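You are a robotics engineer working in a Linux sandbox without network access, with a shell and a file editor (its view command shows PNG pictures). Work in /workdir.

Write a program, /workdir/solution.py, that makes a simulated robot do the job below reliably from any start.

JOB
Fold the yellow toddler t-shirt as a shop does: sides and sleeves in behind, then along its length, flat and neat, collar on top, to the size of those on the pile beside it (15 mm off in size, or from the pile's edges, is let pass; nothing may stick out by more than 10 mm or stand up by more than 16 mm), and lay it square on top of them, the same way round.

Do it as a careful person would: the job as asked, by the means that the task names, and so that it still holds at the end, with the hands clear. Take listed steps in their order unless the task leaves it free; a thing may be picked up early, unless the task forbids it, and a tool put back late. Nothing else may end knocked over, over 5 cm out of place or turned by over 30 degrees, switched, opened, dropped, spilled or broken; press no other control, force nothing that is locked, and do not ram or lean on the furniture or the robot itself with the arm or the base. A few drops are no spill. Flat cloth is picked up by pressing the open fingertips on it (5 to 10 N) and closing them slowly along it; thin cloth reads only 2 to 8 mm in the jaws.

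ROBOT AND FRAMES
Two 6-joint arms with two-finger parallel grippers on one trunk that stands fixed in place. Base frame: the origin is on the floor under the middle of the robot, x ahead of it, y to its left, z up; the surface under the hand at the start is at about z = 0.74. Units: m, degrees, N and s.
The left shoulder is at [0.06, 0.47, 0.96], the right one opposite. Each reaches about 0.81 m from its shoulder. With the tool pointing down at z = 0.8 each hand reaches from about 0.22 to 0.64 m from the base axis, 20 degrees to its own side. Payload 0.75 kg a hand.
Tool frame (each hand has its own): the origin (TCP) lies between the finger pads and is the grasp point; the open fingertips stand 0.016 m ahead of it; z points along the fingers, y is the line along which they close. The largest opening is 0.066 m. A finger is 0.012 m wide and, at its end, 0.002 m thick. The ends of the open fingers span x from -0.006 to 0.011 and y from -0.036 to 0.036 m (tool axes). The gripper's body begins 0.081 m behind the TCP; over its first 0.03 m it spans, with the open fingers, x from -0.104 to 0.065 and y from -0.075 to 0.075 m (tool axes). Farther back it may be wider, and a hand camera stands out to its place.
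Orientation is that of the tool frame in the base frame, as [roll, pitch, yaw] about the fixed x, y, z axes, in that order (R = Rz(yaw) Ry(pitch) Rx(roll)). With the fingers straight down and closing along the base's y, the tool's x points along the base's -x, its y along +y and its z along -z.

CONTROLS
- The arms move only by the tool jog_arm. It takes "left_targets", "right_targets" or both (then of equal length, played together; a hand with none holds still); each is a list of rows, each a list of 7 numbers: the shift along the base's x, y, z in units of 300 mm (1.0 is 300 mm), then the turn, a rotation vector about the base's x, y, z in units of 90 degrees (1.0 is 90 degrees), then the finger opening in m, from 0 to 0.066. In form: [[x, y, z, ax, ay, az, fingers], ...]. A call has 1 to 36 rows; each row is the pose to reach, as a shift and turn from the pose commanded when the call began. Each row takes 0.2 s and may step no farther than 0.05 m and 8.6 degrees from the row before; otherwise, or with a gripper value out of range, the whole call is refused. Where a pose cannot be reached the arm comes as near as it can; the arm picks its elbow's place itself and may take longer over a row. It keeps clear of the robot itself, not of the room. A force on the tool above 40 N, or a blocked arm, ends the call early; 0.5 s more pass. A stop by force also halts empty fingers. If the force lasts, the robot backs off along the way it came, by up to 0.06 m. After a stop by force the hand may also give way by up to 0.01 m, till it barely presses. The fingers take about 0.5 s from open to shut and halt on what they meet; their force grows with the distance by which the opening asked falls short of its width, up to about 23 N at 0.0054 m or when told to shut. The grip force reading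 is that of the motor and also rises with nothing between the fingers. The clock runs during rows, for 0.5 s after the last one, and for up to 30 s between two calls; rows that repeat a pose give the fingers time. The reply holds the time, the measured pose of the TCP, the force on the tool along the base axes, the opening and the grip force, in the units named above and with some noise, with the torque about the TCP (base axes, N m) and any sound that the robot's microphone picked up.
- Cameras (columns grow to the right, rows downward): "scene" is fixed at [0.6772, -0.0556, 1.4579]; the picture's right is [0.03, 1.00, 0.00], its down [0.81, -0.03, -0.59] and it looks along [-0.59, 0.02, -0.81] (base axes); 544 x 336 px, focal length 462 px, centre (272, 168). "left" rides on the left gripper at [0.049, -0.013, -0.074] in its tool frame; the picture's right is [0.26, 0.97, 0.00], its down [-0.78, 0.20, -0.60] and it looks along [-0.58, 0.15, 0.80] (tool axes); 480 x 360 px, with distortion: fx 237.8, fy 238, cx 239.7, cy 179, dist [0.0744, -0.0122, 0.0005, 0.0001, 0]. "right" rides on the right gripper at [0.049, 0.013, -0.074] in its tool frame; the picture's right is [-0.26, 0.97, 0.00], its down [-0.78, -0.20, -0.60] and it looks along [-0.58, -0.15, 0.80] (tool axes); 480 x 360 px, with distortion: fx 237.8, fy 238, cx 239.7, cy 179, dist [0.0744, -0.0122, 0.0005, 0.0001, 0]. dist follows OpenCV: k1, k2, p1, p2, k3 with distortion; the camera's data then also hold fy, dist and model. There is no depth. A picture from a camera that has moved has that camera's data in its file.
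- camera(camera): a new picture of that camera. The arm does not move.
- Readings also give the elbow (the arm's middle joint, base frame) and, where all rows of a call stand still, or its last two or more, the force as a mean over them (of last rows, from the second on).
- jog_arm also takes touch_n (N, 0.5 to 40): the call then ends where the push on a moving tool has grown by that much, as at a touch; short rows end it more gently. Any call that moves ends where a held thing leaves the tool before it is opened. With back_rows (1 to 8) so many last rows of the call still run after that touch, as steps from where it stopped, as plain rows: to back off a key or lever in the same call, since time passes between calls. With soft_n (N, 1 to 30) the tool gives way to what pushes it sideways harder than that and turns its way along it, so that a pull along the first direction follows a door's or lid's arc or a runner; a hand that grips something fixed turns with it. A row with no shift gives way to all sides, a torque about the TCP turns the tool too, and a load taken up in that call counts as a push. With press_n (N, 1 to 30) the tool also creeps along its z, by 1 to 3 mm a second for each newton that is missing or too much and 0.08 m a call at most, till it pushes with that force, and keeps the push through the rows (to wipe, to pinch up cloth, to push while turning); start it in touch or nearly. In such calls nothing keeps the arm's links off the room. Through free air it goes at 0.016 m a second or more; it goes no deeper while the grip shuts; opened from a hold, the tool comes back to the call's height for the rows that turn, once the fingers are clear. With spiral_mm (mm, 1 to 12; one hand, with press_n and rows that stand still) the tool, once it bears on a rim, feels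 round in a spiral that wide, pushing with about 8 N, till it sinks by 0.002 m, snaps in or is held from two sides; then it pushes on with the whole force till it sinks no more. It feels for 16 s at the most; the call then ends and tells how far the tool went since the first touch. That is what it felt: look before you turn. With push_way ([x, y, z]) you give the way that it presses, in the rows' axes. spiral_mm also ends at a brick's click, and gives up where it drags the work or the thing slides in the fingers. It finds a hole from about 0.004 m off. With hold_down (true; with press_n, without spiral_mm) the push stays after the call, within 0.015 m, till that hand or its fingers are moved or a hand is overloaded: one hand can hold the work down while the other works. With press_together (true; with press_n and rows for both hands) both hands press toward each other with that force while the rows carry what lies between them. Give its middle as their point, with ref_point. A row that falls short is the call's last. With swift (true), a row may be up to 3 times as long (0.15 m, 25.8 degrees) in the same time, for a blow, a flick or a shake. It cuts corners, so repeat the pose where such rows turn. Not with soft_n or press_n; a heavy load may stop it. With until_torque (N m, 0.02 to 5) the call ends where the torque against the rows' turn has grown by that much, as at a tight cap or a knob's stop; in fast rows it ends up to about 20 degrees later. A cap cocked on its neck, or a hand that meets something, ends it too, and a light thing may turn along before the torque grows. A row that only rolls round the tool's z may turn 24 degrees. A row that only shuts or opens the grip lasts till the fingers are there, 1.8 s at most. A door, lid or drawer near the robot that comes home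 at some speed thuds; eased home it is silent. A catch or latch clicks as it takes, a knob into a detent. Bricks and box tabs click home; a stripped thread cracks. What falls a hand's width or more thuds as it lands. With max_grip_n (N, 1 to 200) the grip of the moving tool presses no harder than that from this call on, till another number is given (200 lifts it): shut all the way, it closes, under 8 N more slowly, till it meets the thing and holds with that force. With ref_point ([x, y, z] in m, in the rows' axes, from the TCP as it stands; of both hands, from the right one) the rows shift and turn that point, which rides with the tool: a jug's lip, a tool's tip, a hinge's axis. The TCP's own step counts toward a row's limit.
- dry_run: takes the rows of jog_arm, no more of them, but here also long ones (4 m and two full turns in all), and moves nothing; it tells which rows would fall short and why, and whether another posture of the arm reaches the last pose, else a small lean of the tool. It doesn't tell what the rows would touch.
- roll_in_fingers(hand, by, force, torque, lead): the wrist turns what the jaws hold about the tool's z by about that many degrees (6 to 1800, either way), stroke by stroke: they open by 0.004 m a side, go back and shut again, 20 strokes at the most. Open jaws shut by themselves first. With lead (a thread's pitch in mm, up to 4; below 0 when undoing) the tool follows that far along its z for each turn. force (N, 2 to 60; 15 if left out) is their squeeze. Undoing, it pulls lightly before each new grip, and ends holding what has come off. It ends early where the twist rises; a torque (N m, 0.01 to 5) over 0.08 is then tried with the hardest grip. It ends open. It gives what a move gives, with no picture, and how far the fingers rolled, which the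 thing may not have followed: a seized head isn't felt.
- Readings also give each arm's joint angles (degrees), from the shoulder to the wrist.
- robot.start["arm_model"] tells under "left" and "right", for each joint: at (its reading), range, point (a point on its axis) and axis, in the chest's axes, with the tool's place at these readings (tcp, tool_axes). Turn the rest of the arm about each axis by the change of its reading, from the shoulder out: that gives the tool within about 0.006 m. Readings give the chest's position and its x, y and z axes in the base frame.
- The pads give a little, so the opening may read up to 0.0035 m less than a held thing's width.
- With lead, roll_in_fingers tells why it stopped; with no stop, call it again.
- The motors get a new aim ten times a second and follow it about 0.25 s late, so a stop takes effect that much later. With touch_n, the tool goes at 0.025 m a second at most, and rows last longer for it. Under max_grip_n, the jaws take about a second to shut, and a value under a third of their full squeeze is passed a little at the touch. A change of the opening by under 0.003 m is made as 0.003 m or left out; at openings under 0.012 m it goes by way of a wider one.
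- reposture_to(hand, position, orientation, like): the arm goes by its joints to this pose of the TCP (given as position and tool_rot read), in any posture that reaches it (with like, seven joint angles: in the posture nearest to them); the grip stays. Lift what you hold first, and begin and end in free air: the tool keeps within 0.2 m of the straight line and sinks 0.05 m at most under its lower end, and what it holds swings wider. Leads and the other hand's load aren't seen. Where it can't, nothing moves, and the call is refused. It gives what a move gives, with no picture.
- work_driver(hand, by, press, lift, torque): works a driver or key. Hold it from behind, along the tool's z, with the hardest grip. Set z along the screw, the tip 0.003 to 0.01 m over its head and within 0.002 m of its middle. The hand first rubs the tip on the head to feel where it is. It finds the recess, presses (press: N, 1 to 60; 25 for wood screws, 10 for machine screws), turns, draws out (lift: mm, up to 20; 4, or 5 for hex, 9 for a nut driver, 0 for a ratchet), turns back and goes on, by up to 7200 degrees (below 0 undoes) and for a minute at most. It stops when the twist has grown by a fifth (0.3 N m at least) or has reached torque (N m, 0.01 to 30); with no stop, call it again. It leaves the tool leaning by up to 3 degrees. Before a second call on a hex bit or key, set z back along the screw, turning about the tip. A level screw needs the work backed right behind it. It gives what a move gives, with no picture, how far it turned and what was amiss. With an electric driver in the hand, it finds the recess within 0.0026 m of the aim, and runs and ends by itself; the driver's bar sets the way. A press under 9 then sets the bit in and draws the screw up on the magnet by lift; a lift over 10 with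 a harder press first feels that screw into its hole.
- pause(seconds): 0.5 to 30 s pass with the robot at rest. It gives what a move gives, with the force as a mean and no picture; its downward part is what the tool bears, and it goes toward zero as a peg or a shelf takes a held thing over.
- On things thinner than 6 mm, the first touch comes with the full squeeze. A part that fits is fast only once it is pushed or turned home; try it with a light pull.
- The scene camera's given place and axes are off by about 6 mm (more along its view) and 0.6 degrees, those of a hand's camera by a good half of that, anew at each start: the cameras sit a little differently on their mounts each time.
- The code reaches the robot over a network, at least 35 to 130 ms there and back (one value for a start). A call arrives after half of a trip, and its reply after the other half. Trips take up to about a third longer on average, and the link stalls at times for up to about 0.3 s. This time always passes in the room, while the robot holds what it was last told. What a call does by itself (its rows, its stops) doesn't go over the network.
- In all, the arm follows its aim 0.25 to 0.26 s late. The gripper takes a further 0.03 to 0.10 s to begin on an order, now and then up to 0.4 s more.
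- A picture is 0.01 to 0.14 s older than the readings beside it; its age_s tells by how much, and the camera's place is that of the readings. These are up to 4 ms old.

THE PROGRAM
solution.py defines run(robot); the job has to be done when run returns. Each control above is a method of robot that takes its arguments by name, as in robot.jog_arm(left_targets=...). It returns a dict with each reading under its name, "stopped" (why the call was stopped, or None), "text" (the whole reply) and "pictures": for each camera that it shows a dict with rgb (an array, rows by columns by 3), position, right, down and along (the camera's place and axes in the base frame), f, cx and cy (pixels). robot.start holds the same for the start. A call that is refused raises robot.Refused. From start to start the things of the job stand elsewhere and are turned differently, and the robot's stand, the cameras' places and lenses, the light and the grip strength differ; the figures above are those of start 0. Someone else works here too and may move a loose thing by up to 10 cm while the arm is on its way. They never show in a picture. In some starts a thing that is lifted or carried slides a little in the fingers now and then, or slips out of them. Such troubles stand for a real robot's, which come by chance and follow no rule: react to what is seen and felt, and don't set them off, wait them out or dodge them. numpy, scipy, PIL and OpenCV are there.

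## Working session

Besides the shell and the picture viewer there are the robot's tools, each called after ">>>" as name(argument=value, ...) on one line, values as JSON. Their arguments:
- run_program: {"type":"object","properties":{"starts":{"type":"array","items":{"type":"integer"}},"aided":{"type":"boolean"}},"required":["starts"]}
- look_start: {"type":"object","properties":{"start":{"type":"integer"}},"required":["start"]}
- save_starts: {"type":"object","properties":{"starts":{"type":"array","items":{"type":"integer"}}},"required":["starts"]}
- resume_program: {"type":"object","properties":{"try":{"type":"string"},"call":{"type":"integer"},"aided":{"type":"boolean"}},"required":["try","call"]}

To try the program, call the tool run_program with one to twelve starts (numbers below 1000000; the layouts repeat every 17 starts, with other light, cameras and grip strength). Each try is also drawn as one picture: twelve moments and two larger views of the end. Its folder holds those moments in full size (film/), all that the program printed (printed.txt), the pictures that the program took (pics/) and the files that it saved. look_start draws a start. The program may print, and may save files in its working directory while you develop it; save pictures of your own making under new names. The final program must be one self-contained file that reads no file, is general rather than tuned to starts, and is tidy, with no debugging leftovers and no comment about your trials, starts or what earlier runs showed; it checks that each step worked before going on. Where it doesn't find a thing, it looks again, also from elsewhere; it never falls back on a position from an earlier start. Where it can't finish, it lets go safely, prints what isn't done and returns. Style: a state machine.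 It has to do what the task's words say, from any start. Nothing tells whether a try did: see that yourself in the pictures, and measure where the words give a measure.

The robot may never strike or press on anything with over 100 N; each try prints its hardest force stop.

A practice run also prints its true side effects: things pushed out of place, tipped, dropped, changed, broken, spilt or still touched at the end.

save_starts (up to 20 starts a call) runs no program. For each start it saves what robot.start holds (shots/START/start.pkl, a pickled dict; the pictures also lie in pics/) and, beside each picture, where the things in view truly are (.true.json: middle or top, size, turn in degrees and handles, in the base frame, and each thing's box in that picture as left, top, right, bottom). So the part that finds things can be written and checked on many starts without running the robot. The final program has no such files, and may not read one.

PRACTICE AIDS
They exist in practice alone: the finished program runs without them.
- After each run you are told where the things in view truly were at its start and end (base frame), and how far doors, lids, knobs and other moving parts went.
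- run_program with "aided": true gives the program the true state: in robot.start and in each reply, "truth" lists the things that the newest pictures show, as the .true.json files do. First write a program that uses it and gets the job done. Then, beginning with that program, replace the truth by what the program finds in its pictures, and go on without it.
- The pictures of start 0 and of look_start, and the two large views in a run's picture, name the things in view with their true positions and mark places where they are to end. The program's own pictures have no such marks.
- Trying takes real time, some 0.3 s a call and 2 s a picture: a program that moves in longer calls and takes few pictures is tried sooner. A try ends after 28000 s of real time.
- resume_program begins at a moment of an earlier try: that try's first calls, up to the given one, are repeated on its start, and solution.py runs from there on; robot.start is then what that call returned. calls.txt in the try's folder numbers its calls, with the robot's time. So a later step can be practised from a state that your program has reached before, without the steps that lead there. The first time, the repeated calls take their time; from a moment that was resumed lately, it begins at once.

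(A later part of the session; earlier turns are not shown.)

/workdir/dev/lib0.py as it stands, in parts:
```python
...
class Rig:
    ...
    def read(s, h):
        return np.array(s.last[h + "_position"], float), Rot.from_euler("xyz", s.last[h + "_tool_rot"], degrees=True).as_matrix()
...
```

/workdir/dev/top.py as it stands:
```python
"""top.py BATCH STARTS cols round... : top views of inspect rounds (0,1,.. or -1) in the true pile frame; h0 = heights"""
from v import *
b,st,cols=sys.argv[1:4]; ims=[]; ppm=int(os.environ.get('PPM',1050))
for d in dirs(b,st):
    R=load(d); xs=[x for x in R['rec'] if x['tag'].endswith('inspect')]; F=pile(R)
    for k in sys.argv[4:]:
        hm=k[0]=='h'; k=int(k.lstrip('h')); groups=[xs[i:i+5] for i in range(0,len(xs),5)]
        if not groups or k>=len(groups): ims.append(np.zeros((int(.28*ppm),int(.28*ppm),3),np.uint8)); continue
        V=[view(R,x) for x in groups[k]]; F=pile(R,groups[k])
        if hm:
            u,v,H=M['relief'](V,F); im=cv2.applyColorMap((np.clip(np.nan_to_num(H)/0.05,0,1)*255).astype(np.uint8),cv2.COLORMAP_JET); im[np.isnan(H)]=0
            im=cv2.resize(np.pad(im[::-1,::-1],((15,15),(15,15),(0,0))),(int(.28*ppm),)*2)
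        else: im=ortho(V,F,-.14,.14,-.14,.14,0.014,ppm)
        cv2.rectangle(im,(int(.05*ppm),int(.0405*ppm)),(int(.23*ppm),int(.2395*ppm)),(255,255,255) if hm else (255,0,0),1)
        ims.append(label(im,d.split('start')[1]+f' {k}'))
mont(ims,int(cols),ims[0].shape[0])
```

>>> run_program(starts=[2654,2675,2694,2714,2734,2752,2770,2774,2795,2805,2832,2851], aided=true)

```text
start 2654: the program ran to its end; ended at 254 s after 180 calls; force stops 0; side effects: none; picture: runs/025_start2654/film.png
truly, at the start (base frame, m): yellow toddler t-shirt middle [0.39, -0.081, 0.742], its own corners (two of the hem, then the upper outer ends) [[0.179, -0.224, 0.742], [0.191, 0.077, 0.742], [0.5, 0.145, 0.743], [0.482, -0.315, 0.743]], the middle of its top edge [0.57, -0.088, 0.742], 100% lying open
truly, at the end (base frame, m): yellow toddler t-shirt middle [0.386, -0.496, 0.791], its own corners (two of the hem, then the upper outer ends) [[0.482, -0.487, 0.791], [0.457, -0.547, 0.79], [0.431, -0.466, 0.793], [0.399, -0.543, 0.792]], the middle of its top edge [0.474, -0.533, 0.787], 28% lying open; folded blue t-shirt middle [0.399, -0.503, 0.77], turned -109.0 degrees; folded green t-shirt middle [0.399, -0.512, 0.75], turned -112.0 degrees
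The shirt lies folded on the pile.

start 2675: the program ran to its end; ended at 306 s after 226 calls; force stops 0; side effects: none; picture: runs/025_start2675/film.png
truly, at the start (base frame, m): yellow toddler t-shirt middle [0.458, 0.035, 0.742], its own corners (two of the hem, then the upper outer ends) [[0.218, -0.048, 0.742], [0.308, 0.239, 0.743], [0.624, 0.224, 0.743], [0.487, -0.215, 0.743]], the middle of its top edge [0.631, -0.019, 0.742], 100% lying open; folded blue t-shirt middle [0.516, -0.366, 0.77], turned -107.0 degrees; folded green t-shirt middle [0.516, -0.375, 0.75], turned -110.0 degrees
truly, at the end (base frame, m): yellow toddler t-shirt middle [0.5, -0.365, 0.79], its own corners (two of the hem, then the upper outer ends) [[0.594, -0.343, 0.79], [0.574, -0.407, 0.789], [0.524, -0.345, 0.79], [0.514, -0.406, 0.789]], the middle of its top edge [0.591, -0.394, 0.789], 30% lying open; folded blue t-shirt middle [0.516, -0.366, 0.77], turned -107.0 degrees; folded green t-shirt middle [0.516, -0.375, 0.75], turned -110.0 degrees
Not done: the shirt's size is off; the shirt sticks out over the pile.

start 2694: the program ran to its end; ended at 259 s after 181 calls; force stops 0; side effects: none; picture: runs/025_start2694/film.png
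truly, at the start (base frame, m): yellow toddler t-shirt middle [0.421, 0.048, 0.742], its own corners (two of the hem, then the upper outer ends) [[0.266, -0.153, 0.742], [0.182, 0.136, 0.743], [0.453, 0.298, 0.743], [0.582, -0.145, 0.743]], the middle of its top edge [0.594, 0.099, 0.742], 100% lying open; folded blue t-shirt middle [0.298, -0.39, 0.77], turned -118.0 degrees; folded green t-shirt middle [0.295, -0.398, 0.75], turned -121.0 degrees
truly, at the end (base frame, m): yellow toddler t-shirt middle [0.295, -0.383, 0.79], its own corners (two of the hem, then the upper outer ends) [[0.4, -0.387, 0.79], [0.358, -0.455, 0.79], [0.331, -0.361, 0.792], [0.304, -0.429, 0.79]], the middle of its top edge [0.381, -0.429, 0.788], 29% lying open; folded blue t-shirt middle [0.297, -0.393, 0.77], turned -118.0 degrees; folded green t-shirt middle [0.295, -0.398, 0.75], turned -121.0 degrees
The shirt lies folded on the pile.

start 2714: the program ran to its end; ended at 244 s after 174 calls; force stops 0; side effects: none; picture: runs/025_start2714/film.png
truly, at the start (base frame, m): yellow toddler t-shirt middle [0.486, -0.068, 0.742], its own corners (two of the hem, then the upper outer ends) [[0.288, -0.227, 0.742], [0.274, 0.074, 0.743], [0.577, 0.167, 0.743], [0.597, -0.293, 0.743]], the middle of its top edge [0.666, -0.06, 0.742], 100% lying open; folded blue t-shirt middle [0.48, -0.498, 0.77], turned -118.0 degrees; folded green t-shirt middle [0.478, -0.506, 0.75], turned -120.0 degrees
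truly, at the end (base frame, m): yellow toddler t-shirt middle [0.472, -0.497, 0.791], its own corners (two of the hem, then the upper outer ends) [[0.58, -0.498, 0.79], [0.533, -0.563, 0.795], [0.514, -0.473, 0.792], [0.475, -0.541, 0.794]], the middle of its top edge [0.557, -0.545, 0.786], 30% lying open; folded blue t-shirt middle [0.48, -0.498, 0.77], turned -118.0 degrees; folded green t-shirt middle [0.478, -0.506, 0.75], turned -120.0 degrees
The shirt lies folded on the pile.

start 2734: the program ran to its end; ended at 241 s after 175 calls; force stops 0; side effects: none; picture: runs/025_start2734/film.png
truly, at the start (base frame, m): yellow toddler t-shirt middle [0.496, 0.034, 0.742], its own corners (two of the hem, then the upper outer ends) [[0.255, -0.047, 0.742], [0.348, 0.24, 0.742], [0.664, 0.222, 0.743], [0.522, -0.217, 0.743]], the middle of its top edge [0.668, -0.022, 0.742], 100% lying open; folded blue t-shirt middle [0.518, -0.357, 0.77], turned -91.0 degrees; folded green t-shirt middle [0.524, -0.364, 0.75], turned -93.0 degrees
truly, at the end (base frame, m): yellow toddler t-shirt middle [0.507, -0.356, 0.791], its own corners (two of the hem, then the upper outer ends) [[0.603, -0.288, 0.79], [0.591, -0.393, 0.789], [0.532, -0.313, 0.791], [0.546, -0.371, 0.785]], the middle of its top edge [0.6, -0.349, 0.789], 29% lying open; folded blue t-shirt middle [0.518, -0.358, 0.77], turned -91.0 degrees; folded green t-shirt middle [0.524, -0.364, 0.75], turned -93.0 degrees
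Not done: the shirt sticks out over the pile.

start 2752: the program ran to its end; ended at 227 s after 173 calls; force stops 0; side effects: none; picture: runs/025_start2752/film.png
truly, at the start (base frame, m): yellow toddler t-shirt middle [0.412, -0.064, 0.742], its own corners (two of the hem, then the upper outer ends) [[0.208, -0.216, 0.742], [0.206, 0.086, 0.742], [0.512, 0.167, 0.743], [0.513, -0.29, 0.742]], the middle of its top edge [0.592, -0.063, 0.742], 100% lying open
truly, at the end (base frame, m): yellow toddler t-shirt middle [0.511, -0.374, 0.792], its own corners (two of the hem, then the upper outer ends) [[0.6, -0.32, 0.79], [0.601, -0.367, 0.789], [0.518, -0.313, 0.794], [0.54, -0.411, 0.79]], the middle of its top edge [0.6, -0.336, 0.789], 27% lying open; folded blue t-shirt middle [0.518, -0.366, 0.77], turned -71.0 degrees; folded green t-shirt middle [0.525, -0.366, 0.75], turned -74.0 degrees
The shirt lies folded on the pile.

start 2770: the program ran to its end; ended at 254 s after 184 calls; force stops 0; side effects: none; picture: runs/025_start2770/film.png
truly, at the start (base frame, m): yellow toddler t-shirt middle [0.472, -0.039, 0.742], its own corners (two of the hem, then the upper outer ends) [[0.272, -0.196, 0.742], [0.262, 0.104, 0.743], [0.565, 0.195, 0.743], [0.581, -0.265, 0.743]], the middle of its top edge [0.652, -0.033, 0.742], 100% lying open; folded blue t-shirt middle [0.413, -0.443, 0.77], turned -100.0 degrees; folded green t-shirt middle [0.416, -0.451, 0.75], turned -103.0 degrees
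truly, at the end (base frame, m): yellow toddler t-shirt middle [0.399, -0.441, 0.791], its own corners (two of the hem, then the upper outer ends) [[0.486, -0.412, 0.79], [0.474, -0.48, 0.793], [0.432, -0.424, 0.79], [0.428, -0.472, 0.786]], the middle of its top edge [0.495, -0.456, 0.782], 30% lying open; folded blue t-shirt middle [0.414, -0.443, 0.77], turned -100.0 degrees; folded green t-shirt middle [0.416, -0.451, 0.75], turned -103.0 degrees
The shirt lies folded on the pile.

start 2774: the program ran to its end; ended at 251 s after 180 calls; force stops 0; side effects: none; picture: runs/025_start2774/film.png
truly, at the start (base frame, m): yellow toddler t-shirt middle [0.436, 0.039, 0.742], its own corners (two of the hem, then the upper outer ends) [[0.209, -0.076, 0.742], [0.258, 0.221, 0.742], [0.573, 0.25, 0.743], [0.498, -0.204, 0.743]], the middle of its top edge [0.613, 0.01, 0.742], 100% lying open; folded blue t-shirt middle [0.5, -0.384, 0.77], turned -70.0 degrees; folded green t-shirt middle [0.508, -0.385, 0.75], turned -73.0 degrees
truly, at the end (base frame, m): yellow toddler t-shirt middle [0.491, -0.381, 0.791], its own corners (two of the hem, then the upper outer ends) [[0.574, -0.323, 0.791], [0.589, -0.375, 0.788], [0.51, -0.339, 0.793], [0.536, -0.404, 0.791]], the middle of its top edge [0.577, -0.361, 0.788], 27% lying open; folded blue t-shirt middle [0.5, -0.384, 0.77], turned -70.0 degrees; folded green t-shirt middle [0.508, -0.385, 0.75], turned -73.0 degrees
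The shirt lies folded on the pile.

start 2795: the program ran to its end; ended at 236 s after 165 calls; force stops 0; side effects: none; picture: runs/025_start2795/film.png
truly, at the start (base frame, m): yellow toddler t-shirt middle [0.411, 0.018, 0.742], its own corners (two of the hem, then the upper outer ends) [[0.202, -0.127, 0.742], [0.21, 0.174, 0.742], [0.518, 0.245, 0.743], [0.506, -0.215, 0.743]], the middle of its top edge [0.591, 0.013, 0.742], 100% lying open; folded blue t-shirt middle [0.337, -0.364, 0.77], turned -73.0 degrees; folded green t-shirt middle [0.345, -0.364, 0.75], turned -75.0 degrees
truly, at the end (base frame, m): yellow toddler t-shirt middle [0.325, -0.367, 0.791], its own corners (two of the hem, then the upper outer ends) [[0.398, -0.308, 0.791], [0.416, -0.363, 0.796], [0.337, -0.321, 0.793], [0.358, -0.392, 0.788]], the middle of its top edge [0.418, -0.336, 0.786], 29% lying open; folded blue t-shirt middle [0.337, -0.364, 0.77], turned -73.0 degrees; folded green t-shirt middle [0.345, -0.364, 0.75], turned -75.0 degrees
The shirt lies folded on the pile.

start 2805: the program ran to its end; ended at 246 s after 179 calls; force stops 0; side effects: none; picture: runs/025_start2805/film.png
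truly, at the start (base frame, m): yellow toddler t-shirt middle [0.416, 0.019, 0.742], its own corners (two of the hem, then the upper outer ends) [[0.245, -0.169, 0.742], [0.185, 0.126, 0.743], [0.469, 0.265, 0.743], [0.56, -0.187, 0.743]], the middle of its top edge [0.592, 0.055, 0.742], 100% lying open; folded blue t-shirt middle [0.438, -0.461, 0.77], turned -94.0 degrees; folded green t-shirt middle [0.443, -0.468, 0.75], turned -96.0 degrees
truly, at the end (base frame, m): yellow toddler t-shirt middle [0.425, -0.461, 0.79], its own corners (two of the hem, then the upper outer ends) [[0.516, -0.419, 0.79], [0.516, -0.495, 0.791], [0.456, -0.43, 0.791], [0.457, -0.487, 0.787]], the middle of its top edge [0.523, -0.466, 0.788], 30% lying open; folded blue t-shirt middle [0.438, -0.461, 0.77], turned -94.0 degrees; folded green t-shirt middle [0.443, -0.468, 0.75], turned -96.0 degrees
The shirt lies folded on the pile.

start 2832: the program ran to its end; ended at 253 s after 194 calls; force stops 0; side effects: none; picture: runs/025_start2832/film.png
truly, at the start (base frame, m): yellow toddler t-shirt middle [0.464, -0.062, 0.742], its own corners (two of the hem, then the upper outer ends) [[0.266, -0.222, 0.742], [0.252, 0.079, 0.742], [0.554, 0.173, 0.743], [0.576, -0.287, 0.743]], the middle of its top edge [0.644, -0.053, 0.742], 100% lying open; folded blue t-shirt middle [0.456, -0.434, 0.77], turned -112.0 degrees; folded green t-shirt middle [0.455, -0.443, 0.75], turned -114.0 degrees
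truly, at the end (base frame, m): yellow toddler t-shirt middle [0.445, -0.43, 0.791], its own corners (two of the hem, then the upper outer ends) [[0.544, -0.416, 0.789], [0.519, -0.485, 0.788], [0.478, -0.413, 0.79], [0.47, -0.465, 0.789]], the middle of its top edge [0.536, -0.46, 0.786], 30% lying open; folded blue t-shirt middle [0.456, -0.434, 0.77], turned -112.0 degrees; folded green t-shirt middle [0.455, -0.443, 0.75], turned -114.0 degrees
Not done: the shirt sticks out over the pile.

start 2851: the program ran to its end; ended at 210 s after 151 calls; force stops 0; side effects: none; picture: runs/025_start2851/film.png
truly, at the start (base frame, m): yellow toddler t-shirt middle [0.461, 0.031, 0.742], its own corners (two of the hem, then the upper outer ends) [[0.254, -0.117, 0.742], [0.258, 0.184, 0.742], [0.565, 0.26, 0.743], [0.559, -0.201, 0.743]], the middle of its top edge [0.641, 0.029, 0.742], 100% lying open; folded blue t-shirt middle [0.379, -0.396, 0.77], turned -117.0 degrees; folded green t-shirt middle [0.376, -0.405, 0.75], turned -120.0 degrees
truly, at the end (base frame, m): yellow toddler t-shirt middle [0.37, -0.388, 0.792], its own corners (two of the hem, then the upper outer ends) [[0.468, -0.383, 0.791], [0.438, -0.449, 0.79], [0.413, -0.371, 0.791], [0.386, -0.437, 0.791]], the middle of its top edge [0.456, -0.432, 0.786], 29% lying open; folded blue t-shirt middle [0.379, -0.396, 0.77], turned -117.0 degrees; folded green t-shirt middle [0.376, -0.405, 0.75], turned -120.0 degrees
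The shirt lies folded on the pile.
```

```bash
cd /workdir/dev; python3 flush.py 025 | cut -c1-200; PPM=1400 python3 top.py 025 all 4 -1
```

```text
# 2654 L 2 lean 45.0 o 0.0053 brink 80 mine [5, 5] 28 [76, 79, 80, 83, 86]
     end -52 edge 128 [124, 126, 128, 129, 130] 29 over 37 | c 30 left [108 113]
     end -64 edge 106 [102, 105, 106, 107, 108] 29 over 16 | c 16 left [ 96 101]
     end -76 edge 88 [83, 86, 88, 89, 90] 29 over -2 | c 5 left [84 90]
   sh [5, 3]    t   2.8 lag   0 [[90, 93], [84, 89]] | c [-9, 3] u -97 81 v 90 -82 nk [88, 2] top 36 
   sh [3, 4]    t   2.4 lag  -2 [[92, 94], [82, 87]] | c [-10, 5] u -100 81 v 93 -82 nk [86, 2] top 28 
   sh [-3, 1]   t   0.1 lag  -3 [[91, 90], [84, 92]] | c [-15, 2] u -102 77 v 88 -85 nk [81, -4] top 28 pQp
# 2675 L 6 lean 45.0 o 0.005 brink 79 mine [1, 4] 28 [77, 78, 79, 83, 87]
     end -60 edge 123 [122, 122, 123, 124, 127] 28 over 34 | c 31 left [110 120]
     end -72 edge 117 [114, 116, 117, 118, 118] 28 over 28 | c 19 left [102 113]
     end -84 edge 109 [101, 105, 109, 113, 115] 28 over 19 | c 9 left [ 89 107]
     end -96 edge 96 [85, 90, 96, 102, 106] 25 over 7 | c -4 left [ 76 107]
     end -101 edge 87 [78, 81, 87, 94, 99] 25 over -2 | c -10 left [ 68 102]
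   sh [-8, -9]  t   8.6 lag   0 [[84, 96], [116, 100]] | c [-23, -11] u -117 74 v 102 -113 nk [74, -2] top 35 
   sh [-12, -9] t   7.8 lag   0 [[84, 96], [114, 102]] | c [-26, -12] u -120 66 v 102 -116 nk [69, -2] top 28 
   sh [-3, -3]  t   2.7 lag  -4 [[92, 98], [102, 100]] | c [-16, -4] u -102 71 v 101 -99 nk [80, -5] top 29 pQQpp
# 2694 L 8 lean 31.4 o 0.0059 brink 83 mine [-1, 2] 37 [79, 81, 83, 85, 88]
     end -57 edge 123 [115, 119, 123, 124, 125] 46 over 30 | c 26 left [107 113]
     end -69 edge 104 [97, 100, 104, 106, 108] 43 over 12 | c 17 left [ 96 111]
     end -79 edge 88 [84, 86, 88, 91, 95] 42 over -5 | c 7 left [ 85 100]
   sh [9, -2]   t   3.9 lag   3 [[86, 93], [93, 92]] | c [-4, 3] u -88 87 v 99 -84 nk [92, 5] top 51 
   sh [7, -2]   t   3.5 lag   2 [[86, 93], [93, 94]] | c [-6, 0] u -92 87 v 94 -87 nk [91, 3] top 30 
   sh [7, 4]    t   1.9 lag   2 [[92, 97], [84, 88]] | c [-6, 8] u -91 89 v 96 -81 nk [91, 8] top 30 pQp
# 2714 L 11 lean 45.0 o 0.0073 brink 86 mine [1, -4] 20 [82, 84, 86, 88, 90]
     end -56 edge 100 [96, 99, 100, 102, 105] 20 over 4 | c 8 left [90 91]
     end -59 edge 96 [92, 95, 96, 98, 99] 20 over 0 | c 5 left [87 88]
   sh [7, 0]    t  -0.6 lag   3 [[89, 92], [89, 92]] | c [-5, -1] u -89 86 v 86 -90 nk [93, 0] top 48 
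   sh [3, -1]   t  -1.2 lag  -2 [[89, 89], [90, 94]] | c [-8, -3] u -95 85 v 86 -91 nk [90, -5] top 28 p
   sh [3, -1]   t  -1.2 lag  -2 [[89, 89], [90, 94]] | c [-8, -3] u -95 85 v 86 -91 nk [90, -5] top 28 p
# 2734 L 14 lean 45.0 o 0.0068 brink 82 mine [0, -4] 31 [78, 80, 82, 85, 88]
     end -53 edge 103 [93, 99, 103, 114, 125] 39 over 11 | c 18 left [ 85 119]
     end -62 edge 91 [83, 87, 91, 102, 114] 38 over 0 | c 8 left [ 75 111]
   sh [1, 5]    t   2.0 lag   8 [[91, 113], [89, 93]] | c [-8, 7] u -95 79 v 112 -86 nk [87, 17] top 59 
   sh [-1, 5]   t   2.8 lag   8 [[90, 112], [87, 93]] | c [-11, 5] u -99 82 v 96 -88 nk [83, 16] top 31 
   sh [-1, 3]   t   2.5 lag   5 [[87, 106], [88, 94]] | c [-11, 2] u -98 82 v 95 -90 nk [82, 10] top 30 ps
# 2752 L 15 lean 45.0 o 0.006 brink 90 mine [0, -7] 40 [86, 87, 90, 94, 97]
     end -49 edge 88 [84, 85, 88, 92, 96] 45 over -12 | c 7 left [81 89]
   sh [6, 2]    t  -3.3 lag   7 [[84, 90], [79, 86]] | c [-6, 2] u -86 89 v 85 -73 nk [91, 8] top 62 
   sh [3, 4]    t  -2.2 lag  12 [[86, 91], [77, 85]] | c [-10, 1] u -97 78 v 89 -73 nk [87, 12] top 28 
   sh [3, -2]   t  -2.4 lag   5 [[79, 83], [82, 89]] | c [-9, -5] u -98 80 v 84 -78 nk [87, 2] top 31 ps
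# 2770 L 16 lean 45.0 o 0.0038 brink 77 mine [-3, 4] 35 [72, 74, 77, 80, 82]
     end -56 edge 123 [119, 120, 123, 125, 126] 37 over 37 | c 28 left [109 116]
     end -68 edge 110 [106, 109, 110, 111, 112] 37 over 23 | c 16 left [ 95 109]
     end -80 edge 93 [88, 91, 93, 94, 95] 37 over 6 | c 4 left [80 98]
     end -84 edge 87 [82, 85, 87, 89, 90] 36 over 1 | c -1 left [75 95]
   sh [-1, -5]  t   3.6 lag   3 [[89, 96], [102, 102]] | c [-14, -2] u -103 76 v 94 -98 nk [84, -3] top 35 
   sh [-3, -4]  t   3.1 lag   2 [[90, 96], [101, 102]] | c [-15, -3] u -106 75 v 95 -98 nk [82, -2] top 31 
   sh [-2, -2]  t   3.3 lag   3 [[90, 98], [98, 99]] | c [-15, -1] u -107 76 v 96 -96 nk [82, 1] top 32 pQp
# 2774 L 3 lean 45.0 o 0.0038 brink 84 mine [0, -3] 38 [79, 81, 84, 87, 90]
     end -52 edge 110 [105, 107, 110, 112, 113] 45 over 16 | c 22 left [104 108]
     end -64 edge 94 [89, 92, 94, 95, 96] 45 over 0 | c 10 left [94 94]
   sh [14, 7]   t  -2.8 lag  -3 [[93, 96], [72, 90]] | c [3, 8] u -79 94 v 94 -87 nk [98, -3] top 47 
   sh [11, 7]   t  -2.4 lag  -4 [[92, 96], [72, 89]] | c [1, 8] u -89 89 v 93 -87 nk [95, -3] top 27 
   sh [1, 4]    t  -2.1 lag  -5 [[89, 95], [77, 92]] | c [-7, 6] u -95 89 v 93 -82 nk [80, -5] top 29 pQp
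# 2795 L 7 lean 45.0 o 0.0067 brink 85 mine [1, -3] 40 [79, 81, 85, 87, 90]
     end -56 edge 87 [85, 86, 87, 88, 93] 45 over -9 | c 8 left [85 95]
   sh [2, 3]    t   1.4 lag   7 [[89, 97], [87, 87]] | c [-11, 3] u -99 77 v 95 -85 nk [87, 9] top 55 
   sh [-1, 3]   t   0.7 lag   5 [[88, 96], [85, 88]] | c [-13, 2] u -101 74 v 98 -86 nk [85, 8] top 29 
   sh [-1, 2]   t   0.2 lag   2 [[88, 93], [86, 89]] | c [-12, 1] u -101 75 v 94 -88 nk [86, 3] top 28 ps
# 2805 L 0 lean 45.0 o 0.0075 brink 81 mine [-5, 0] 35 [78, 80, 81, 85, 86]
     end -55 edge 118 [113, 118, 118, 119, 125] 38 over 28 | c 22 left [101 115]
     end -67 edge 100 [91, 98, 100, 102, 106] 37 over 9 | c 9 left [ 90 103]
     end -74 edge 91 [83, 89, 91, 92, 97] 37 over 0 | c 2 left [83 97]
   sh [2, 1]    t   1.3 lag  -1 [[88, 98], [90, 94]] | c [-10, 0] u -103 76 v 96 -93 nk [88, 0] top 46 
   sh [-1, 1]   t   1.4 lag  -2 [[87, 99], [90, 94]] | c [-13, -1] u -105 75 v 97 -94 nk [85, 1] top 29 
   sh [-1, 0]   t   1.3 lag  -2 [[87, 100], [90, 94]] | c [-13, -1] u -105 75 v 96 -94 nk [85, 1] top 29 pp
# 2832 L 10 lean 45.0 o 0.0042 brink 84 mine [0, -3] 26 [81, 82, 84, 87, 89]
     end -55 edge 114 [108, 113, 114, 118, 123] 27 over 20 | c 21 left [ 94 118]
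     end -67 edge 99 [88, 96, 99, 103, 106] 28 over 5 | c 9 left [ 81 110]
     end -71 edge 93 [85, 91, 93, 97, 102] 28 over -1 | c 6 left [ 77 107]
   sh [1, 1]    t   4.4 lag   7 [[86, 104], [93, 91]] | c [-10, 3] u -103 80 v 108 -88 nk [88, 13] top 48 
   sh [-1, 0]   t   5.5 lag   6 [[85, 104], [95, 92]] | c [-12, 1] u -105 79 v 106 -95 nk [85, 12] top 28 
   sh [-2, -1]  t   4.3 lag   2 [[85, 101], [95, 95]] | c [-12, 0] u -104 76 v 101 -94 nk [84, 6] top 30 psQp
# 2851 L 12 lean 45.0 o 0.0039 brink 86 mine [-2, -4] 33 [83, 85, 86, 89, 91]
     end -55 edge 115 [109, 113, 115, 117, 118] 36 over 19 | c 21 left [ 99 106]
     end -67 edge 97 [93, 95, 97, 99, 101] 35 over 1 | c 8 left [85 95]
   sh [3, 5]    t   0.8 lag   3 [[89, 99], [82, 87]] | c [-9, 5] u -97 78 v 100 -80 nk [88, 6] top 47 
   sh [1, 2]    t   1.1 lag   2 [[86, 94], [83, 89]] | c [-12, 3] u -100 71 v 96 -89 nk [85, 3] top 31 p
   sh [1, 2]    t   1.1 lag   2 [[86, 94], [83, 89]] | c [-12, 3] u -100 71 v 96 -89 nk [85, 3] top 31 p
```

View /tmp/a.png

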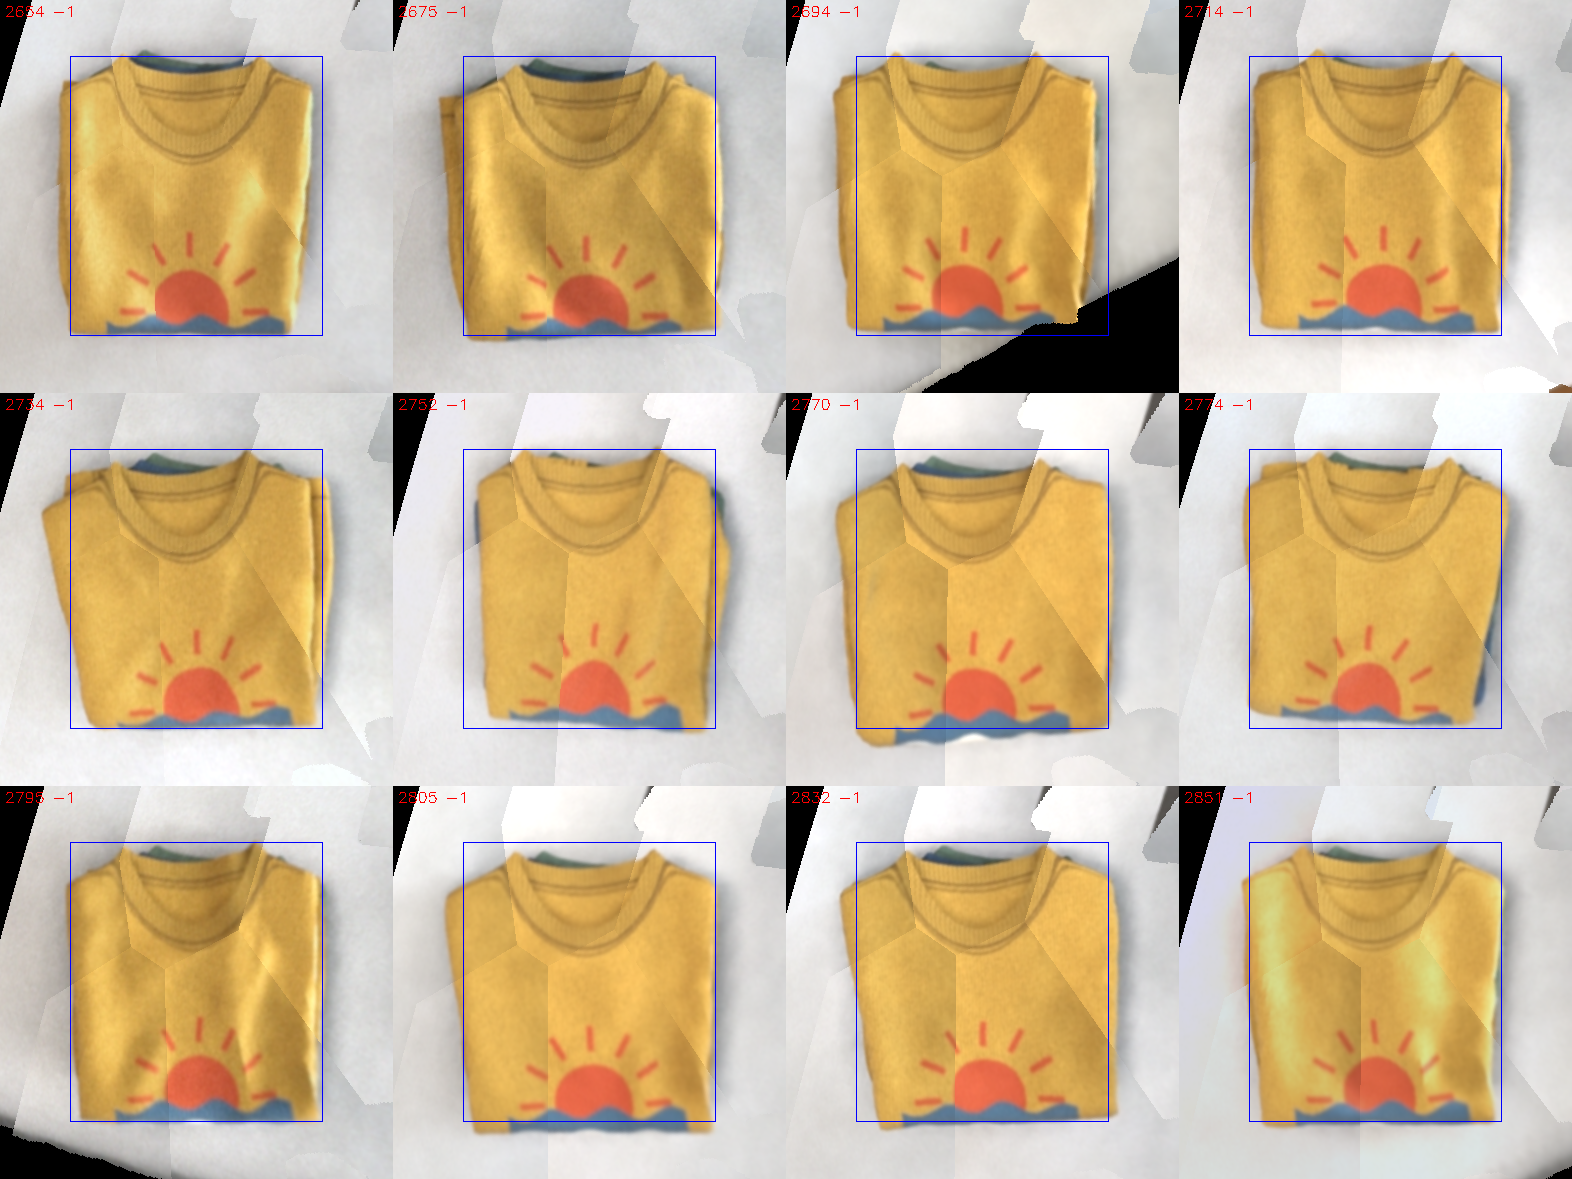

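```bash
cd /workdir/dev; cat > folds.py <<'E'
import glob,re,sys,numpy as np
for b in sys.argv[1:]:
  A=[]
  for d in sorted(glob.glob(f'/workdir/runs/{b}_*')):
    t=open(d+'/log.txt').read(); n=int(d.split('start')[1])
    try:
        l=eval(re.findall(r'side left folds (\[.*?\])',t)[-1]); r=eval(re.findall(r'side right folds (\[.*?\])',t)[-1]); s=eval(re.findall(r'strip folds (\[.*?\])',t)[-1])
        p=eval(re.findall(r'PACK .*? size (\[.*?\])',t)[-1]); sz=eval(re.search(r'PILE near size (\[.*?\])',t)[1])
        x=re.findall(r'RESULT seen neck (\[.*?\]) \S+ sides (\[\[.*?\]\])',t)[-1]; S=np.array(eval(x[1])); nk=eval(x[0])
        box=np.array(eval(re.findall(r'TRUE top \d+ c \[.*?\] box (\[\[.*?\]\])',t)[-1])); tw=(np.linalg.norm(box[0,:2]-box[1,:2]),np.linalg.norm(box[1,:2]-box[2,:2]))
    except Exception as e: print(n,e); continue
    row=[*l,*r,*s,*p,sz[1]+8,*S.sum(0),S[0,1]-nk[1],S[1,1]+nk[1],*np.round(tw)]; A.append(row); print(n,f'{n%17:2}',l,r,'strip',s,'pack',p,'pile',sz[1]+8,'w',S.sum(0),'fromneck',S[0,1]-nk[1],S[1,1]+nk[1],'true',np.round(tw))
  A=np.array(A,float); print(b,'mean',A.mean(0).round()); print(b,'sd  ',A.std(0).round())
E
python3 folds.py 022 024 025
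```

```text
022 mean nan
022 sd   nan
2454  6 [76, 81] [99, 80] strip [79, 68, 94, 87, 17] pack [204, 171] pile 181 w [174 183] fromneck 89 94 true [157. 166.]
2473  8 [77, 82] [86, 87] strip [74, 80, 82, 90, 10] pack [199, 173] pile 180 w [172 175] fromneck 89 86 true [158. 173.]
2490  8 [77, 81] [90, 88] strip [74, 76, 85, 90, 9] pack [200, 173] pile 181 w [166 175] fromneck 91 84 true [159. 171.]
2508  9 [77, 86] [90, 89] strip [77, 72, 87, 96, 12] pack [203, 173] pile 180 w [178 188] fromneck 88 100 true [163. 174.]
2527 11 [77, 79] [90, 93] strip [73, 75, 85, 95, 5] pack [197, 171] pile 180 w [173 176] fromneck 90 86 true [159. 171.]
2547 14 [79, 82] [95, 87] strip [77, 82, 85, 85, 12] pack [198, 170] pile 180 w [178 180] fromneck 86 94 true [179. 157.]
2566 16 [75, 85] [107, 91] strip [76, 81, 98, 89, 8] pack [203, 178] pile 181 w [193 199] fromneck 95 104 true [166. 171.]
2570  3 [71, 79] [93, 82] strip [68, 71, 85, 88, 15] pack [201, 165] pile 179 w [163 171] fromneck 77 94 true [182. 154.]
2588  4 [51, 81] [92, 92] strip [51, 79, 82, 94, 9] pack [198, 165] pile 181 w [169 188] fromneck 102 86 true [165. 154.]
2608  7 [70, 80] [97, 83] strip [73, 68, 92, 93, 17] pack [201, 170] pile 179 w [165 176] fromneck 87 89 true [176. 158.]
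2633 15 [79, 79] [91, 85] strip [78, 75, 87, 87, 10] pack [203, 169] pile 179 w [168 170] fromneck 83 87 true [173. 163.]
2637  2 [79, 82] [93, 92] strip [81, 79, 78, 91, 10] pack [200, 174] pile 181 w [169 178] fromneck 85 93 true [162. 176.]
024 mean [ 74.  81.  94.  87.  73.  76.  87.  90.  11. 201. 171. 180. 172. 180.
  88.  91. 167. 166.]
024 sd   [7. 2. 5. 4. 7. 5. 5. 3. 3. 2. 4. 1. 8. 8. 6. 6. 8. 8.]
2654  2 [52, 80] [99, 91] strip [54, 80, 85, 86, 8] pack [201, 169] pile 181 w [175 182] fromneck 92 90 true [157. 179.]
2675  6 [88, 88] [87, 88] strip [87, 82, 80, 93, 11] pack [192, 185] pile 181 w [194 198] fromneck 101 97 true [181. 159.]
2694  8 [79, 85] [89, 93] strip [76, 79, 82, 97, 9] pack [196, 177] pile 180 w [176 185] fromneck 89 96 true [165. 176.]
2714 11 [78, 83] [100, 88] strip [70, 77, 95, 94, 15] pack [200, 177] pile 180 w [179 183] fromneck 91 92 true [170. 175.]
2734 14 [71, 78] [98, 89] strip [67, 79, 89, 92, 12] pack [195, 172] pile 180 w [175 200] fromneck 93 107 true [181. 157.]
2752 15 [66, 81] [93, 84] strip [62, 83, 90, 82, 9] pack [197, 165] pile 179 w [161 172] fromneck 79 93 true [165. 153.]
2770 16 [74, 89] [90, 90] strip [83, 90, 74, 89, 9] pack [203, 177] pile 181 w [188 197] fromneck 93 104 true [171. 170.]
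2774  3 [58, 84] [94, 92] strip [60, 74, 83, 101, 15] pack [199, 170] pile 179 w [166 187] fromneck 96 91 true [174. 163.]
2795  7 [73, 85] [94, 93] strip [69, 85, 91, 90, 9] pack [200, 177] pile 179 w [174 182] fromneck 87 95 true [169. 168.]
2805  0 [79, 78] [93, 96] strip [71, 78, 91, 96, 11] pack [200, 175] pile 180 w [177 194] fromneck 97 97 true [169. 174.]
2832 10 [84, 87] [86, 91] strip [83, 83, 76, 93, 9] pack [199, 177] pile 180 w [180 196] fromneck 94 102 true [167. 170.]
2851 12 [75, 85] [90, 88] strip [74, 77, 82, 88, 13] pack [201, 176] pile 180 w [169 183] fromneck 87 96 true [165. 168.]
025 mean [ 73.  84.  93.  90.  71.  81.  85.  92.  11. 199. 175. 180. 176. 188.
  92.  97. 170. 168.]
025 sd   [10.  4.  4.  3. 10.  4.  6.  5.  2.  3.  5.  1.  9.  8.  5.  5.  7.  8.]/workdir/dev/folds.py:13: RuntimeWarning: Mean of empty slice.
  A=np.array(A,float); print(b,'mean',A.mean(0).round()); print(b,'sd  ',A.std(0).round())
numpy/_core/_methods.py:144: RuntimeWarning: invalid value encountered in scalar divide
  ret = ret.dtype.type(ret / rcount)
numpy/_core/_methods.py:222: RuntimeWarning: Degrees of freedom <= 0 for slice
  ret = _var(a, axis=axis, dtype=dtype, out=out, ddof=ddof,
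numpy/_core/_methods.py:180: RuntimeWarning: invalid value encountered in divide
  arrmean = um.true_divide(arrmean, div, out=arrmean,
numpy/_core/_methods.py:214: RuntimeWarning: invalid value encountered in scalar divide
  ret = ret.dtype.type(ret / rcount)
```

```bash
cd /workdir/dev; cat top.py; PPM=1400 python3 top.py 024 all 4 -1
```

```text
"""top.py BATCH STARTS cols round... : top views of inspect rounds (0,1,.. or -1) in the true pile frame; h0 = heights"""
from v import *
b,st,cols=sys.argv[1:4]; ims=[]; ppm=int(os.environ.get('PPM',1050))
for d in dirs(b,st):
    R=load(d); xs=[x for x in R['rec'] if x['tag'].endswith('inspect')]; F=pile(R)
    for k in sys.argv[4:]:
        hm=k[0]=='h'; k=int(k.lstrip('h')); groups=[xs[i:i+5] for i in range(0,len(xs),5)]
        if not groups or k>=len(groups): ims.append(np.zeros((int(.28*ppm),int(.28*ppm),3),np.uint8)); continue
        V=[view(R,x) for x in groups[k]]; F=pile(R,groups[k])
        if hm:
            u,v,H=M['relief'](V,F); im=cv2.applyColorMap((np.clip(np.nan_to_num(H)/0.05,0,1)*255).astype(np.uint8),cv2.COLORMAP_JET); im[np.isnan(H)]=0
            im=cv2.resize(np.pad(im[::-1,::-1],((15,15),(15,15),(0,0))),(int(.28*ppm),)*2)
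        else: im=ortho(V,F,-.14,.14,-.14,.14,0.014,ppm)
        cv2.rectangle(im,(int(.05*ppm),int(.0405*ppm)),(int(.23*ppm),int(.2395*ppm)),(255,255,255) if hm else (255,0,0),1)
        ims.append(label(im,d.split('start')[1]+f' {k}'))
mont(ims,int(cols),ims[0].shape[0])
```

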